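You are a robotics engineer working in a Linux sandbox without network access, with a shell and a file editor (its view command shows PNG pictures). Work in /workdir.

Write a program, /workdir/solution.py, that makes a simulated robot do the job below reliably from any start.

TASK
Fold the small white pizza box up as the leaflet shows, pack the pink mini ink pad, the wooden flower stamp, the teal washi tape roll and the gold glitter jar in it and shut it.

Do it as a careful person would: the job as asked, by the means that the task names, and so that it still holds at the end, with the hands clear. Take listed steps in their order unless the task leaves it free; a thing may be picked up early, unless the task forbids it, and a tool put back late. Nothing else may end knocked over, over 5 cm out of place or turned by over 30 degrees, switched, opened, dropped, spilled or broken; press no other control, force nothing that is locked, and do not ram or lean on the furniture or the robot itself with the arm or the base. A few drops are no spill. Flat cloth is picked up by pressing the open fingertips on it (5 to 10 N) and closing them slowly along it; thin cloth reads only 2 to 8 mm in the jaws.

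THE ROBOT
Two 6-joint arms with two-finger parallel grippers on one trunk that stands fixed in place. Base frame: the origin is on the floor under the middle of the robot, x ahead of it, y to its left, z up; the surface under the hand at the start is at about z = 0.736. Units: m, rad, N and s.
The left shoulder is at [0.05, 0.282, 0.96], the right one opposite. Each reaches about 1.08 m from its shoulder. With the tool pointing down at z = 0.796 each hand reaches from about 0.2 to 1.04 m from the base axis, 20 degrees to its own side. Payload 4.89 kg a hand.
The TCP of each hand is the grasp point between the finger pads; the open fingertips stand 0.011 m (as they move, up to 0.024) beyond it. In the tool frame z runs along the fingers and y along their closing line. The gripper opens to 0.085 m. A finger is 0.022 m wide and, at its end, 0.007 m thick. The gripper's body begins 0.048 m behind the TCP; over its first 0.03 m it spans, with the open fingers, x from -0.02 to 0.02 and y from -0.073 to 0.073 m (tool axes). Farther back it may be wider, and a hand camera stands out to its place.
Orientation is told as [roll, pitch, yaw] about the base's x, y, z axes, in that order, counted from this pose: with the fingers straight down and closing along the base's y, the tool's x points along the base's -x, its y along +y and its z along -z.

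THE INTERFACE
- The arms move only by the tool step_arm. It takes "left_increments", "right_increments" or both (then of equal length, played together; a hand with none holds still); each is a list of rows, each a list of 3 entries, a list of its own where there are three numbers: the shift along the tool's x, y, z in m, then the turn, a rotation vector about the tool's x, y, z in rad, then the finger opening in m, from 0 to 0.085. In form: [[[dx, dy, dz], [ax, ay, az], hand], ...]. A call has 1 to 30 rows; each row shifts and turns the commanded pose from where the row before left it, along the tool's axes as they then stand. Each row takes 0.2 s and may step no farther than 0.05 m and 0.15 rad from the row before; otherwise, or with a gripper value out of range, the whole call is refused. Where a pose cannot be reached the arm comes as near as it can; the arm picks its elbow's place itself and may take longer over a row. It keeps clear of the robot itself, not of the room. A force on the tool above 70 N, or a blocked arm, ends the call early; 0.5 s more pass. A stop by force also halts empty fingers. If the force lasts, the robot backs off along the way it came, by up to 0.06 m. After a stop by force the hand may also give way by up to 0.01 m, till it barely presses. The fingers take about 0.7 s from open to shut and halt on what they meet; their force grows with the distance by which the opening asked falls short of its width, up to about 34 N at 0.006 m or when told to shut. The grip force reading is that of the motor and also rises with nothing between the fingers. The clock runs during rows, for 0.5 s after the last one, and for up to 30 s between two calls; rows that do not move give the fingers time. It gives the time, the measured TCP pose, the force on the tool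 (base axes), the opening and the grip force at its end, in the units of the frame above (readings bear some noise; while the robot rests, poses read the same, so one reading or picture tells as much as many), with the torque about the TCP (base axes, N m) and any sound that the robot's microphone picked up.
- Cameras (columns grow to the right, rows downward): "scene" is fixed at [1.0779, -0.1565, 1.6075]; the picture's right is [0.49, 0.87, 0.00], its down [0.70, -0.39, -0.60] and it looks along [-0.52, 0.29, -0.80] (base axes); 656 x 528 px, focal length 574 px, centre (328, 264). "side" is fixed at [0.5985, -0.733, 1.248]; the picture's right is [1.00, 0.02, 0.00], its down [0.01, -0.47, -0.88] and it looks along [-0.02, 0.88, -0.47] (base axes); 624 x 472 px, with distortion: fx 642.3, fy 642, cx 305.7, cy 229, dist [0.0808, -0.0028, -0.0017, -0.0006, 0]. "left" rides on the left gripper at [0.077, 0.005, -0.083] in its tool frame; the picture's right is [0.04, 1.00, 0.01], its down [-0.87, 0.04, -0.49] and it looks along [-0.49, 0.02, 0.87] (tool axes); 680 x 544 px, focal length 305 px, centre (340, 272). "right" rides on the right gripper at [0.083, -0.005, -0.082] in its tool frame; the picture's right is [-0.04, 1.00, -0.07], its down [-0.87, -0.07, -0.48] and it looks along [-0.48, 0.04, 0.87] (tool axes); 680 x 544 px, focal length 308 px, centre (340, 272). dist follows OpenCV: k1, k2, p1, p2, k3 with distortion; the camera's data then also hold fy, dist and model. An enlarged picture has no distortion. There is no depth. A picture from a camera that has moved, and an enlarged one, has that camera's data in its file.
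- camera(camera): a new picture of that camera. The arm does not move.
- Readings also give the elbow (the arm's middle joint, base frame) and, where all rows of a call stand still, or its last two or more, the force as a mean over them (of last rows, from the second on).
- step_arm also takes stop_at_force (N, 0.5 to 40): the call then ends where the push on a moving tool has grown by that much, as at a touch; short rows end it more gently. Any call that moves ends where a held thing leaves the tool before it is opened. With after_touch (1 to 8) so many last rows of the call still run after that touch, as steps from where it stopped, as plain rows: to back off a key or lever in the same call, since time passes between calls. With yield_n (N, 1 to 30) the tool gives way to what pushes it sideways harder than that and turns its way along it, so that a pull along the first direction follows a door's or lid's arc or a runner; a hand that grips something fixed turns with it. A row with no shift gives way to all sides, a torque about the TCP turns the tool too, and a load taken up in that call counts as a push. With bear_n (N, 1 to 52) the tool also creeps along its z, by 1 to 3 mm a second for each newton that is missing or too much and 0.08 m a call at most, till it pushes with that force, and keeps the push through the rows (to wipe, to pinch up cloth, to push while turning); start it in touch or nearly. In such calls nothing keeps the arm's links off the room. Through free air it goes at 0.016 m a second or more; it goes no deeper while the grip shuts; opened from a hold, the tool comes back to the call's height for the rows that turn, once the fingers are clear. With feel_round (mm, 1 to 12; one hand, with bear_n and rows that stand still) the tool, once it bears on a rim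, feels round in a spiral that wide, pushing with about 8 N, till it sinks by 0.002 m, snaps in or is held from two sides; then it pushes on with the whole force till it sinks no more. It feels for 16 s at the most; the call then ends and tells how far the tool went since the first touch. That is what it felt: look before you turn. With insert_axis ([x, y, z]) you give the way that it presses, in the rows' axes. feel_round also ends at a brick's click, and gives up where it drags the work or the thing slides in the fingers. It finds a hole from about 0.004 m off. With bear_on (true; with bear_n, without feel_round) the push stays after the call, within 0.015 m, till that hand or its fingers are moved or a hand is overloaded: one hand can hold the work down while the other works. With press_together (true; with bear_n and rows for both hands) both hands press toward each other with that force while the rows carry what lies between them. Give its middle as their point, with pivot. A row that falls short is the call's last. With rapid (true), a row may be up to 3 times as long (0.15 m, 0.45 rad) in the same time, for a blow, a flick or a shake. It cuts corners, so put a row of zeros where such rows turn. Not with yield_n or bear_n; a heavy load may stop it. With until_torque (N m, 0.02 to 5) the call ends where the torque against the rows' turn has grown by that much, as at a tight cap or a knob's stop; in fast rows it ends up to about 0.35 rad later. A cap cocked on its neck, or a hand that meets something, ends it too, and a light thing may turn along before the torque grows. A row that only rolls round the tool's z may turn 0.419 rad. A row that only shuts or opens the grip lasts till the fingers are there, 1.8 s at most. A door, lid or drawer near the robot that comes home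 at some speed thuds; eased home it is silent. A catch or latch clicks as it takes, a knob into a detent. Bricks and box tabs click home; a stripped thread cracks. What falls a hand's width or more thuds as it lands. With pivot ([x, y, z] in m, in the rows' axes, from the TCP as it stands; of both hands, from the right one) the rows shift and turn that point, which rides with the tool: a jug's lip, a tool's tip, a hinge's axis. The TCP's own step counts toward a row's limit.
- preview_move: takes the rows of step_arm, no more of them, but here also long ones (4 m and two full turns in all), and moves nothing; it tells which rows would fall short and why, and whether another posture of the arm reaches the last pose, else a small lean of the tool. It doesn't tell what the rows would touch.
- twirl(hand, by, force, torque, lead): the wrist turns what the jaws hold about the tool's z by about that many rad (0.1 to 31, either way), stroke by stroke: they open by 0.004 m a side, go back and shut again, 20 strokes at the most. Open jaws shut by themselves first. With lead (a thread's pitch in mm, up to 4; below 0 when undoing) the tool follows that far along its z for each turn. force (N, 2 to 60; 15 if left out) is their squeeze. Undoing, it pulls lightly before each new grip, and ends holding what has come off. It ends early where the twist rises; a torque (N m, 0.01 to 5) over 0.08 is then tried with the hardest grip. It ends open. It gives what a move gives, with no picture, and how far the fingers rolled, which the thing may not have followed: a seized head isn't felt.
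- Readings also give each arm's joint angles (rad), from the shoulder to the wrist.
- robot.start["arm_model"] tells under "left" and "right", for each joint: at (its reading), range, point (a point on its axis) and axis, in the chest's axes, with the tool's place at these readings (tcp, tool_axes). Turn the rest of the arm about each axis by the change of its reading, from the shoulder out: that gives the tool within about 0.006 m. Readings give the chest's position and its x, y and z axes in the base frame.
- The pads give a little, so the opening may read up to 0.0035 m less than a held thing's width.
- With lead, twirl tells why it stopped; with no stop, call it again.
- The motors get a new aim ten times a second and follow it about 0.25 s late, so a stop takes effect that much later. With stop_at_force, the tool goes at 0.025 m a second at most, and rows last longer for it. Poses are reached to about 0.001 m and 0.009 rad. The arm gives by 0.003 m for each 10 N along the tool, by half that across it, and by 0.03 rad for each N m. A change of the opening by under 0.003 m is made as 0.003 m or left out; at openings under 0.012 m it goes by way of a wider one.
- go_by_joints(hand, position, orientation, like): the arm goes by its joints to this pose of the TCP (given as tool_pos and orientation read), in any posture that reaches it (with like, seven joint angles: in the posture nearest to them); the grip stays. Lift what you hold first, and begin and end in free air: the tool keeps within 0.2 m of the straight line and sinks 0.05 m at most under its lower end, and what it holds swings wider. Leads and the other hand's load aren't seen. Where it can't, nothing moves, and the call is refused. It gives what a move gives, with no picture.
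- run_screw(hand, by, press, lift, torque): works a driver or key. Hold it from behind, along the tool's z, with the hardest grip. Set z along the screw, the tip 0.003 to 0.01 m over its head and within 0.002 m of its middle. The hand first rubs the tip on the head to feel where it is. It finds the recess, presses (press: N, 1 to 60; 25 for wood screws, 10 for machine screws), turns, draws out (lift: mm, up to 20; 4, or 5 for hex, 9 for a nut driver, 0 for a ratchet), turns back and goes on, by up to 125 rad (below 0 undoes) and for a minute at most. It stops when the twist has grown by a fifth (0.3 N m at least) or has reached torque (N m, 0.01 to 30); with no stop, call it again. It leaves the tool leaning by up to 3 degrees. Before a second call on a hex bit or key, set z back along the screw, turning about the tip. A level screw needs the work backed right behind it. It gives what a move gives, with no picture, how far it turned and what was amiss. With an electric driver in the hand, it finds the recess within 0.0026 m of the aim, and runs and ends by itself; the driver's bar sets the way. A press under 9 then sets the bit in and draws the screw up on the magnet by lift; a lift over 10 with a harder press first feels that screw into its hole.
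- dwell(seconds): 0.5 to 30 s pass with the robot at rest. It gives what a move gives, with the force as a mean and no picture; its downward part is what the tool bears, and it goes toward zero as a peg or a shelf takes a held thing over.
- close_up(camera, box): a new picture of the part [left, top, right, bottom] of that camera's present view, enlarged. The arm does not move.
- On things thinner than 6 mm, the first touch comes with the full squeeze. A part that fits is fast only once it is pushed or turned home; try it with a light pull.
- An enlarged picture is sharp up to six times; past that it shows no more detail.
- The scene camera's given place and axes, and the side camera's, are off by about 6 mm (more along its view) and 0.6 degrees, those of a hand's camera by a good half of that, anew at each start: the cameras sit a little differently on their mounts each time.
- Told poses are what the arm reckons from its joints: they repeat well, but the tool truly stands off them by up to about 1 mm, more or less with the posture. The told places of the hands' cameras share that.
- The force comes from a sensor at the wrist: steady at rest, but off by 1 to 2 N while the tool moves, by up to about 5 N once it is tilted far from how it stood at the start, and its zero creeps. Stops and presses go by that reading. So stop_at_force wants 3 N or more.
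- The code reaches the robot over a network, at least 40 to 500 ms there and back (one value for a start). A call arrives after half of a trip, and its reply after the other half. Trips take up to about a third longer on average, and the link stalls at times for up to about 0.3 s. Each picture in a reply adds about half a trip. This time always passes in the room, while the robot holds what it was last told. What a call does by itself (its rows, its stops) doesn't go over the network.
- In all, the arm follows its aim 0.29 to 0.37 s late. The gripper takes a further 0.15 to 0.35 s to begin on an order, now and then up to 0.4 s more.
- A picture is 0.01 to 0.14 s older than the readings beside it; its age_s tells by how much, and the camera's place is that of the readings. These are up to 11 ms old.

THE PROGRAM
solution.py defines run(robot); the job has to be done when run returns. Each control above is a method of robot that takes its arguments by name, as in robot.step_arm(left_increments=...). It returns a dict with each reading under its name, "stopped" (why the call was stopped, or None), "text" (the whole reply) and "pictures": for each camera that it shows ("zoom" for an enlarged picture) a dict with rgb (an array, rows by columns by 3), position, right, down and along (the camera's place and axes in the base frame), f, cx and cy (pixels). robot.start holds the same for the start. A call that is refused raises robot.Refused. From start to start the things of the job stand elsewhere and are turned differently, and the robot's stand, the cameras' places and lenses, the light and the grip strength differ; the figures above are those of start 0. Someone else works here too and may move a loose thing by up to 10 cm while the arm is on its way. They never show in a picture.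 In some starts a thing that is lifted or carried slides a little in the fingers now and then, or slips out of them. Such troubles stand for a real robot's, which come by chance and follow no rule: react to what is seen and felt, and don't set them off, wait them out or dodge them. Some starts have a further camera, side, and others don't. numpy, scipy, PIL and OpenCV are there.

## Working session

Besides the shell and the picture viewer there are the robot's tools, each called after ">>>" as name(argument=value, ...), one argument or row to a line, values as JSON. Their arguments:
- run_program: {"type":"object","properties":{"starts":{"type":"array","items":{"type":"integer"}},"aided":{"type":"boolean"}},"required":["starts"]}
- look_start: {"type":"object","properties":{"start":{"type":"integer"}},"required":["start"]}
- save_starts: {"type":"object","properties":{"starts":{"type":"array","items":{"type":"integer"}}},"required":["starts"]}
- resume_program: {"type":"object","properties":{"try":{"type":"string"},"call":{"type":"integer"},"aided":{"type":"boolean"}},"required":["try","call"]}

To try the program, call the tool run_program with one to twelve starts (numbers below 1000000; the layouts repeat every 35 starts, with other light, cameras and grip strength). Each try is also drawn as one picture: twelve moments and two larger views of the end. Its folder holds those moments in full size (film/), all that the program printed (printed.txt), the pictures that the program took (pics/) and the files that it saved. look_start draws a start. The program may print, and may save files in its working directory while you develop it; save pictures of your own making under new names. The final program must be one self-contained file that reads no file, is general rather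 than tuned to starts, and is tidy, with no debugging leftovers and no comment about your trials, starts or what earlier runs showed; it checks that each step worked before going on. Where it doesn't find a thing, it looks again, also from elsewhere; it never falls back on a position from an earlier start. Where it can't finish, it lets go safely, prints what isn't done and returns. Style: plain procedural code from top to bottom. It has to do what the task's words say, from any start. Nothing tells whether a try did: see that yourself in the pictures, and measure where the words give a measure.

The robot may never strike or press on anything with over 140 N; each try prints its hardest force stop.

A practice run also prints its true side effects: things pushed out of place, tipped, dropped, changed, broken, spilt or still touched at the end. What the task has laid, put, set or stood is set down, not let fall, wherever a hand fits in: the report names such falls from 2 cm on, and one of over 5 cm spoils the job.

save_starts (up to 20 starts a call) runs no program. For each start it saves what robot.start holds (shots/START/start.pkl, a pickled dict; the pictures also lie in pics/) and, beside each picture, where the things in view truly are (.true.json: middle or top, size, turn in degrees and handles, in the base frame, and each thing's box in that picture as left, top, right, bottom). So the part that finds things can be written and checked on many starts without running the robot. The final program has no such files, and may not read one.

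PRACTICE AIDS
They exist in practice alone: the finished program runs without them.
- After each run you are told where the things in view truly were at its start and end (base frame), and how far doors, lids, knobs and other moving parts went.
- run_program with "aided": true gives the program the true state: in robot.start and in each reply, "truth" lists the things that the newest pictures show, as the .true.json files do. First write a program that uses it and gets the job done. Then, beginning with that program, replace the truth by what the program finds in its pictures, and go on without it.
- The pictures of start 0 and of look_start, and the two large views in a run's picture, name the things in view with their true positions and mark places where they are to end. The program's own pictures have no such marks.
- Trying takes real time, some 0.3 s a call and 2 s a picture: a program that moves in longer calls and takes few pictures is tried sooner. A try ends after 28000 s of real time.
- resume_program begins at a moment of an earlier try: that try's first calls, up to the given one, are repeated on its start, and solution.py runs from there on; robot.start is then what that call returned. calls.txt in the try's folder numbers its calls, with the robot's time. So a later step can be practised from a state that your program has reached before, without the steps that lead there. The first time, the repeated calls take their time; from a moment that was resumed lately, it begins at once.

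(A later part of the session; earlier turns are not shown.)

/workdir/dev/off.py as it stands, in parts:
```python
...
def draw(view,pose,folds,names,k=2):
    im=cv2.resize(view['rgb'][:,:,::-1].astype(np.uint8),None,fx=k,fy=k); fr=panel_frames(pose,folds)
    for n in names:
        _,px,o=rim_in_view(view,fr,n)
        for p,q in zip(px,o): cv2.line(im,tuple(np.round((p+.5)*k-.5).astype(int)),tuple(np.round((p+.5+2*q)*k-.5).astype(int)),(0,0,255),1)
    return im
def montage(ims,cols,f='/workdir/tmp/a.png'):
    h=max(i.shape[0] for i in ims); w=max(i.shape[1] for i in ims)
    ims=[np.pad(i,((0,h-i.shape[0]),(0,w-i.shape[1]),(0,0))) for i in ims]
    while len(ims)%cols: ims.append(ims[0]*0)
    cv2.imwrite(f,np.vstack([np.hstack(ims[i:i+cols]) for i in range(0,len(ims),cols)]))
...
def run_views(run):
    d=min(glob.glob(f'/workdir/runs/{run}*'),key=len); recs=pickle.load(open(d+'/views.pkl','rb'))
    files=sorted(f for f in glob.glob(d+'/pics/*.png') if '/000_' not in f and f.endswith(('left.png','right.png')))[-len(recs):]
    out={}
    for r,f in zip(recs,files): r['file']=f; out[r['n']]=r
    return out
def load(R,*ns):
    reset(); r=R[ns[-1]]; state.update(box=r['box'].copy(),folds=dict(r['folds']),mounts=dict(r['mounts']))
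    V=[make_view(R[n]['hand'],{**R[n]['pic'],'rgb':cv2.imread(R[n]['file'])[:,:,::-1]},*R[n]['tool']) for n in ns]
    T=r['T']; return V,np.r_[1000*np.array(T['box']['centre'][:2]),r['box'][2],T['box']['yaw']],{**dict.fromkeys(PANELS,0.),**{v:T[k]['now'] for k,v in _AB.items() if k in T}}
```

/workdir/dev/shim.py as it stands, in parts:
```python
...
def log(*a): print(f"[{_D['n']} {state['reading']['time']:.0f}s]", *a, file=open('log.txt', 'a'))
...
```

```bash
cd /workdir && cat > lg.sh <<'EOF'
#!/bin/bash
# lg.sh run [from-stage]
for d in runs/$1*; do echo "## $d"; sed -n "/== stage ${2:-1} /,\$p" $d/log.txt | grep -v 'held thing' | sed 's/np.float64//g;s/array//g;s/  */ /g' | cut -c1-${W:-170}; done
EOF
chmod +x lg.sh; ./lg.sh 045
```

```text
## runs/045_start22
[0 0s] == stage 1 find_blank () [ 0. 0. 740. -90.]
[15 17s] search_box (([650.2, 171.5, 741.2, 57.3]), (0.7885534875894309))
[27 41s] == stage 2 turn_blank () [645.9 168.1 747. 57.2]
[27 41s] working_pose [597.9 184.1 747. -82. ]
[38 66s] search_box (([657.6, 136. , 747. , 11. ]), (0.9377512964042457))
[43 73s] look d [ 40.1 -20.6 25.8] q0.94 | true [-0.6 0.3 2. ] y11 t0
[54 97s] search_box (([625.4, 179.7, 747. , -59. ]), (0.93172746280144))
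[54 97s] look d [27.5 -4.4 23. ] q0.93 | true [-0.5 -0.1 2. ] y-59 t0
[64 116s] look d [-1.1 4.6 1.6] q0.93 | true [ 0.6 -0.9 2. ] y-80 t0
[64 116s] == stage 3 raise_side (1,) [596.8 188.7 747. -80.4]
[78 146s] look d [0.4 4.1 0.4] q0.95 RS=25 | RS26 true [-0.2 -0.1 2. ] y-80 t0
[92 191s] look d [0.8 0.6 0.2] q0.94 RS=82 | RS83 true [ 0.2 -1. 2. ] y-80 t0
[92 191s] == stage 4 raise_side (-1,) [598. 193.4 747. -79.7]
[106 221s] look d [ 2. -4.5 -0.4] q0.94 LS=24 | LS25 RS83 true [-0.3 -0.9 2. ] y-80 t0
[120 266s] look d [ 0.8 -0.1 -0.2] q0.93 LS=85 | LS84 RS83 true [ 0.6 -0.9 2. ] y-80 t0
[120 266s] == stage 5 fold_ears (-1,) [600.8 188.8 747. -80.4]
[141 312s] look d [ 0.4 0.1 -0. ] q0.92 LS=85 LFE=81 LBE=80 | LS84 RS83 LBE80 LFE81 true [-0.1 -0.2 2. ] y-80 t0
[141 312s] == stage 6 fold_ears (1,) [601.2 188.9 747. -80.4]
[162 360s] look d [0.2 0. 0. ] q0.94 RS=83 RFE=82 RBE=81 | LS84 RS83 LBE80 RBE81 LFE81 RFE81 true [-0.1 -0.4 2. ] y-80 t0
[162 360s] == stage 7 make_room_for ('front', ['floor', 'fro [601.4 188.9 747. -80.3]
[162 360s] == stage 8 fold_front () [601.4 188.9 747. -80.3]
[175 389s] look d [ 5.3 1.2 -0.2] q0.95 IW=25 | LS84 RS83 LBE80 RBE81 LFE81 RFE81 IW27 true [-0. -0.7 2. ] y-81 t0
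[200 445s] >> ['heard: click, click']
[207 454s] look d [ 2.6 0.9 -0.5] q0.97 LS=89 RS=88 LBE=82 RBE=82 | LS88 RS88 LBE80 RBE80 LFE90 RFE90 FW89 WT79 IW100 true [ 0.8 -1.5 2. ] y-81 t0
[207 454s] == stage 9 make_room_for ('lid', ['back', 'lid', [609.4 191. 747. -81.1]
[219 478s] look d [-0.1 1.5 0.1] q0.97 | LS90 RS88 LBE80 RBE80 LFE90 RFE90 FW89 WT79 IW100 true [ 0.3 -1.3 2. ] y-81 t0
[219 478s] == stage 10 fold_back_wall () [593.3 184.5 747. -81. ]
[234 522s] search_box (([414.4, 101.3, 747. , -75.8]), (0.45756624867250256))
[249 544s] search_box (([ 178.8, 808.7, 747. , -101.5]), (0.4339766316516425))
## runs/045_start3
[0 0s] == stage 1 find_blank () [ 0. 0. 740. -90.]
[15 15s] search_box (([397.1, 114.2, 738.1, -98.5]), (0.9170835889131527))
[28 40s] == stage 2 turn_blank () [398.1 110.7 739.6 -98.5]
[28 40s] working_pose [414.1 102.7 739.6 -86. ]
[38 57s] look d [-1.2 -4. -2.2] q0.93 | true [0.7 0.1 2.4] y-88 t0
[38 57s] == stage 3 raise_side (1,) [412.9 98.7 739.6 -88.2]
[52 86s] look d [-0.1 5.2 0.3] q0.93 RS=24 | RS27 true [-0.1 0.2 2.4] y-88 t0
[66 130s] look d [0.7 1.2 0.4] q0.93 RS=83 | RS84 RBE-6 RFE-6 true [0.1 0.5 2.4] y-87 t0
[66 130s] == stage 4 raise_side (-1,) [413.5 105.1 739.6 -87.6]
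[80 159s] look d [ 0.9 -3.3 -0.3] q0.94 LS=26 | LS26 RS84 RBE-6 RFE-6 true [0.8 0.6 2.4] y-88 t0
[94 203s] look d [ 0.5 -0.1 -0.1] q0.92 LS=84 | LS84 RS84 RBE-6 RFE-6 true [0.7 0.2 2.4] y-88 t0
[94 203s] == stage 5 fold_ears (-1,) [414.8 101.7 739.6 -87.9]
[115 249s] look d [0.7 0.3 0. ] q0.89 LS=56 LFE=6 LBE=6 | LS84 RS84 LBE81 RBE-6 LFE80 RFE-6 true [1. 0.4 2.4] y-88 t0
[120 260s] >> ['stopped in row 5 (left hand): the force on the tool passed its limit at 107 N (the readings are from after the stop); the commanded pose is now the measur
## runs/045_start31
[0 0s] == stage 1 find_blank () [ 0. 0. 740. -90.]
[15 15s] search_box (([802.1, 170. , 751.2, -16.6]), (0.9270178614447248))
[29 41s] == stage 2 turn_blank () [803.9 172.9 749.1 -16.6]
[29 41s] working_pose [667.9 124.9 749.1 -90. ]
[40 64s] search_box (([722. , 126.5, 749.1, -62.5]), (0.9007638451758395))
[45 71s] look d [42.5 -4.1 18.3] q0.89 | true [-0.1 0. 0.9] y-62 t0
[55 88s] search_box (([683.3, 111.8, 749.1, -80.9]), (0.9220330787389108))
[55 88s] look d [ 15.5 -13.1 9.1] q0.92 | true [-0.1 0.7 0.9] y-81 t0
[65 105s] look d [-1.1 -0.4 0.6] q0.93 | true [0.5 0.3 0.9] y-89 t0
[65 105s] == stage 3 raise_side (1,) [666.7 124.5 749.1 -89.4]
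[79 134s] look d [0.9 3.9 0.3] q0.93 RS=25 | RS26 true [0.5 0.3 0.9] y-89 t0
[93 178s] look d [1. 0.8 0.2] q0.93 RS=83 | RS84 true [0.3 0.3 0.9] y-89 t0
[93 178s] == stage 4 raise_side (-1,) [668.7 129.3 749.1 -88.9]
[107 206s] look d [ 1.1 -5.4 -0.4] q0.93 LS=26 | LS26 RS84 true [-0.1 0.2 0.9] y-89 t0
[121 250s] look d [ 0.3 -0.7 -0.2] q0.93 LS=83 | LS83 RS84 true [0.3 0.9 0.9] y-89 t0
[121 250s] == stage 5 fold_ears (-1,) [670.1 123.3 749.1 -89.5]
[142 295s] look d [ 0.8 0.1 -0. ] q0.92 LS=84 LFE=80 LBE=80 | LS84 RS84 LBE80 LFE80 true [0.4 0.1 0.9] y-89 t0
[142 295s] == stage 6 fold_ears (1,) [670.9 123.4 749.1 -89.6]
[163 341s] look d [ 0.3 0.2 -0. ] q0.94 RS=83 RFE=81 RBE=82 | LS84 RS84 LBE80 RBE81 LFE80 RFE80 true [0.6 0.8 0.9] y-90 t0
[163 341s] == stage 7 make_room_for ('front', ['floor', 'fro [671.2 123.6 749.1 -89.6]
[175 365s] look d [-0.8 1.3 -0.2] q0.93 | LS84 RS84 LBE80 RBE81 LFE80 RFE80 true [-0.2 0.6 0.9] y-90 t0
[175 365s] == stage 8 fold_front () [726.4 116.8 749.1 -89.8]
[188 393s] look d [ 4.5 1.9 -0.6] q0.92 IW=5 | LS84 RS84 LBE80 RBE81 LFE80 RFE80 IW26 true [1.8 0.1 0.9] y-90 t0
[201 420s] look d [ 0.9 0.6 -0.1] q0.92 IW=30 | LS84 RS84 LBE80 RBE81 LFE80 RFE80 FW5 IW26 true [1.4 0.2 0.9] y-90 t0
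[226 474s] >> ['heard: click, click']
[233 483s] look d [ 0.4 -3.4 -0.5] q0.92 LS=88 RS=88 LBE=81 RBE=81 | LS88 RS88 LBE80 RBE81 LFE90 RFE90 FW89 WT79 IW100 true [-0. -0.3 0.9] y-91 t0
[233 483s] == stage 9 make_room_for ('lid', ['back', 'lid', [732.3 115.9 749.1 -91. ]
[245 509s] look d [-0.3 1.6 0.2] q0.93 | LS90 RS88 LBE80 RBE81 LFE90 RFE90 FW89 WT79 IW100 true [-0.5 0.1 0.9] y-91 t0
[245 509s] == stage 10 fold_back_wall () [587.9 189.5 749.1 -90.8]
[260 550s] look d [ 5.5 -8.1 4.1] q0.83 | LS88 RS88 LBE82 RBE83 RFE90 BW37 true [ 0.3 15.6 49.9] y-87 t37
[260 550s] == stage 11 crease_lid_panel (('wing', 1), 1, (72.35, [593.4 181.4 749.1 -86.7]
[274 580s] look d [0.5 3.4 0.5] q0.75 RW=32 | LS88 RS88 LBE82 RBE82 BW36 WT79 RW32 true [-0.2 15.1 48.9] y-86 t36
[288 615s] look d [ 0.1 -0.3 0.1] q0.76 RW=93 | LS88 RS88 LBE82 RBE82 LFE90 BW36 RW92 true [-0.4 15. 48.9] y-86 t36
[288 615s] == stage 12 crease_lid_panel (('wing', -1), -1, (-72. [594. 184.5 749.1 -86.1]
[302 645s] look d [ 1.2 -3.4 -0.5] q0.85 LW=32 | LS88 RS88 LBE82 RBE82 BW35 WT79 LW33 RW92 true [ 0. 14.8 47.9] y-87 t35
[316 679s] look d [ 0.1 -0.1 -0.1] q0.85 LW=97 | LS88 RS88 LBE82 RBE82 BW35 WT79 LW95 RW92 true [-0.1 14.7 47.9] y-87 t35
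[316 679s] == stage 13 crease_lid_panel ('flap', -1, (-15, 273.7 [595.4 181.1 749.1 -86.7]
[329 708s] search_box (([634.8, 176.1, 749.1, -84.1]), (0.3326590432495367))
[344 727s] search_box (([598.5, 179.3, 749.1, -85.9]), (0.7521619387467702))
[349 735s] search_box (([639.5, 176.7, 749.1, -84.2]), (0.33218671194191185))
```

```bash
cd /workdir && sed -n '/^28 /,/^34/p' runs/045_start22/trace.txt | cut -c1-190; sed -n '/^30 /,/^36/p' runs/045_start31/trace.txt | cut -c1-190; sed -n '/^22[0-9] /p' runs/045_start22/trace.txt | sed 's/LS.*RFE90//' | cut -c1-190; head -12 dev/e20.py | cut -c1-200; head -12 runs/040_start0/printed.txt | cut -c1-200
cat > tmp/t4.py <<'EOF'
exec(open('/workdir/dev/off.py').read())
ims=[]
for run,ns in (('045_start3',(114,115)),('045_start31',(187,188,328,329)),('045_start22',(233,234))):
    R=run_views(run)
    for n in ns:
        V,p,f=load(R,n); ims.append(draw(V[0],p,f,[],1.4))
montage(ims,2)
EOF
python3 tmp/t4.py
```

```text
28 l[ 97.8 132.5 101.3] F[ 0.5  0.9 -1.2] g0.0 r[ -81.1 -136.5  102. ] F[0.5 0.3 0. ] g0.0  true [-0.5  0.7  2. ] y57 t0
29 l[ 93.6 127.9  13.1] F[ 0.5  0.8 -1.1] g0.0 r[ -76.7 -132.4   13.1] F[ 0.4 -0.   1. ] g0.0  true [-0.5  0.7  2. ] y57 t0
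30 l[ 93.3 128.2   5.8] F[ 0.1  0.9 -1.2] g0.0 r[ -76.6 -132.4    5.9] F[0.2 0.4 0.2] g0.0  true [-0.5  0.7  2. ] y57 t0
31 l[121.6 -26.4   7.9] F[1.6 3.3 5.1] g0.0 r[-170.1   50.8    5.9] F[ 0.3 -0.3  0.3] g0.0  true [-23.3 -17.5   2. ] y12 t0
32 l[119.2 -31.    8. ] F[2.  3.7 6.1] g0.0 r[-169.4   58.1    5.8] F[ 0.6 -0.2  0. ] g0.0  true [-25.6 -21.3   2. ] y11 t0
33 l[124.7 -38.4   8.2] F[-0.7  1.7  1.9] g0.0 r[-173.9   60.     8.4] F[ 0.4 -0.5 -0.3] g0.0  true [-21.8 -27.2   2. ] y11 t0
34 l[-53.6  94.5 173.3] F[-0.1  0.4 -1.1] g85.1 r[ 54.5 -34.5 173.4] F[0.4 0.2 0.3] g85.1  true [43.4 -9.7  2. ] y11 t0
30 l[-98.7 129.9 102.2] F[ 0.4  1.1 -0.5] g0.0 r[  82.5 -135.   101.8] F[ 0.5 -1.5  0.4] g0.0  true [0.1 0.1 0.9] y-17 t0
31 l[-96.1 126.2  12.6] F[ 0.1  1.2 -0.4] g0.0 r[  80.2 -129.3   12.9] F[ 0.5 -1.9  0.2] g0.0  true [0.1 0.1 0.9] y-17 t0
32 l[-96.1 126.4   5.4] F[0.5 0.8 0.3] g0.0 r[  80.1 -129.5    5.8] F[ 0.8 -1.3  0. ] g0.0  true [0.1 0.1 0.9] y-17 t0
33 l[-26.5  55.3   7.7] F[-2.1  1.1  5.6] g0.0 r[-197.8 -194.6    5. ] F[ 0.4 -1.6  0.5] g0.0  true [-63.9 -79.4   0.9] y-62 t0
34 l[-26.2  54.4   7.1] F[-2.   1.   5.3] g0.0 r[-197.6 -194.5    5. ] F[ 0.5 -1.7  0.8] g0.0  true [-62.9 -79.1   0.9] y-62 t0
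35 l[-26.4  65.4   7.4] F[0.3 0.4 0.8] g0.0 r[-199.3 -200.4    7.4] F[ 0.4 -1.7 -0.1] g0.0  true [-65.1 -68.3   0.9] y-62 t0
36 l[-84.3  30.8 172.9] F[-1.4  1.2 -0.4] g85.2 r[ 84.6  30.7 172.5] F[ 1.6 -0.6  0.1] g85.2  true [10.8 41.3  0.9] y-62 t0
220 l[-32.5 183.9  79.5] F[-0.8 -0.2 -1. ] g70.3 RS88 LBE80 RBE80 RFE90 WT79 true [ 0.3 -1.3  2. ] y-81 t0
221 l[-30.1 185.3  14.4] F[-1.3 -0.2 -0.4] g70.3  true [ 0.3 -1.3  2. ] y-81 t0
222 l[-29.5 186.2   7.1] F[-0.2 -2.7 20. ] g72.3  true [ 0.3 -1.3  2. ] y-81 t0
223 r[  0.3 -66.9  82.5] F[-0.6 -0.2  0.2] g60.1 LBE80 LFE90 RFE90 FW89 WT79 IW100 true [ 0.3 -1.3  2. ] y-81 t0
224 r[  0.2 -65.5   8.6] F[-0.3  0.4  0.2] g60.1  FW89 WT79 IW100 true [ 0.3 -1.3  2. ] y-81 t0
225 r[  0.2 -52.8   6.7] F[ 0.8 -8.6  2.5] g61.1  FW89 WT79 IW100 true [ 0.4 -0.3  2. ] y-81 t0
226 r[  1.2 130.8 159.9] F[  7.2 -20.8  13. ] g63.7 LBE88 LFE90 RFE90 BW78 FW89 WT79 IW100 LID17 true [ 2.5 95.5 95. ] y-76 t94
227 LBE88 LFE90 RFE90 BW78 FW89 WT79 IW100 LID17 true [ 2.7 96.5 95. ] y-76 t94
228 r[  0.5 -35.8 184.6] F[-0.3  0.8  0.2] g60.1 LBE82 LFE90 RFE90 BW36 FW89 WT79 IW100 LID3 true [ 9.5 24.6 54. ] y-76 t38
229 l[-30.1 185.3  89.3] F[-0.9  0.2 -1.3] g69.6 r[  0.5 -35.  184.1] F[-0.5  0.5  0.4] g60.1 LBE81 RBE81 BW32 FW89 WT79 IW100 LID3 true [11.6  6.   7. ] y-76 t4
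def run(robot):
    begin(robot); S['only']=['BW','LID','FLAP','LW','RW']; dwell(.5); refit()
    hold('right',20,190,180,g=0.0,press=16)
    mv('left',at((-60,300,70),TR(0),0.04))
    crease('left',(-15,273.7),90,30.8,-1,115,.5,pre=18); up('left',70); up('right',70); refit()
    mark('flap')
    mv('right',at((100,-50,90),TR(180),0.06))
    hold('left',-10,190,0,g=0.0,press=12)
    tray_lift(); up('left',200); cam('scene'); rep('up'); mark('tray')
    R=TR(180,30); h='right'
    mv(h,[at((30,-10,190),R,0.0)])
    mv(h,[at((30,81.6-110*cs(a)[0]+6*cs(a)[1],1.5+110*cs(a)[1]+6*cs(a)[0]),R,0.0,(11,0,0)) for a in range(60,-1,-10)],v=0.02,wait=1); cam('scene'); refit(); rep('tipped',h)
push l[-17.3 277.1   9.8] F[-3.1 26.1  3.2] FLAP11 LW95 RW95 [ 3. -3.  2.] t0
lift l[-17.  256.4  34.9] F[-4.   5.8  8.6] FLAP76 LW95 RW95 [ 3. -3.  2.] t0
rel l[-11.  295.1  31. ] F[ 0.4 -0.2  0.4] FLAP36 LW95 RW95 [ 0. -0.  2.] t0
over l[-15.4 246.4  30.2] F[-0.2  3.3  0.4] FLAP109 LW95 RW95 [ 0. -0.  2.] t0
free l[-15.8 283.9  65.1] F[ 0.2  0.2 -0.1] FLAP58 LW95 RW95 [ 0. -0.  2.] t0
MARK flap 134
push l[ -0.2 190.5   8.5] F[ 1.  -6.3 25.3] r[ -0.1 -51.6   7.9] F[ 1.  -4.9 -0.7] FLAP58 LW95 RW95 [-0.  1.  2.] t0
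15 l[ -0.2 190.6   8.5] F[ 1.  -6.2 25.1] r[  0.  -47.2  44.7] F[-0.2 -5.5  0.6] BW6 LID6 FLAP58 LW95 RW95 [ 0.  3. 22.] t12
30 l[ -0.2 190.6   8.5] F[ 1.  -5.6 24.8] r[ -0.  -33.8  81.2] F[ 2.5 -9.9  3.5] BW19 LID6 FLAP58 LW95 RW95 [ 0.  9. 41.] t25
60 l[ -0.2 190.7   8.5] F[ 1.1 -4.5 23.7] r[ -0.5  24.1 142.2] F[  3.5 -10.6  14.8] BW56 FLAP58 LW95 RW95 [ 0. 37. 70.] t56
100 l[ -0.2 190.8   8.5] F[ 1.2 -5.3 24.8] r[ -0.4 136.8 154.4] F[ 0.4 -0.3  0.2] BW89 LID11 FLAP58 LW95 RW95 [-0. 97. 90.] t100
held r[ -0.4 136.8 154.2] F[ 0.3 -0.3  0. ] BW90 LID10 FLAP58 LW95 RW95 [-0. 97. 89.] t100
```

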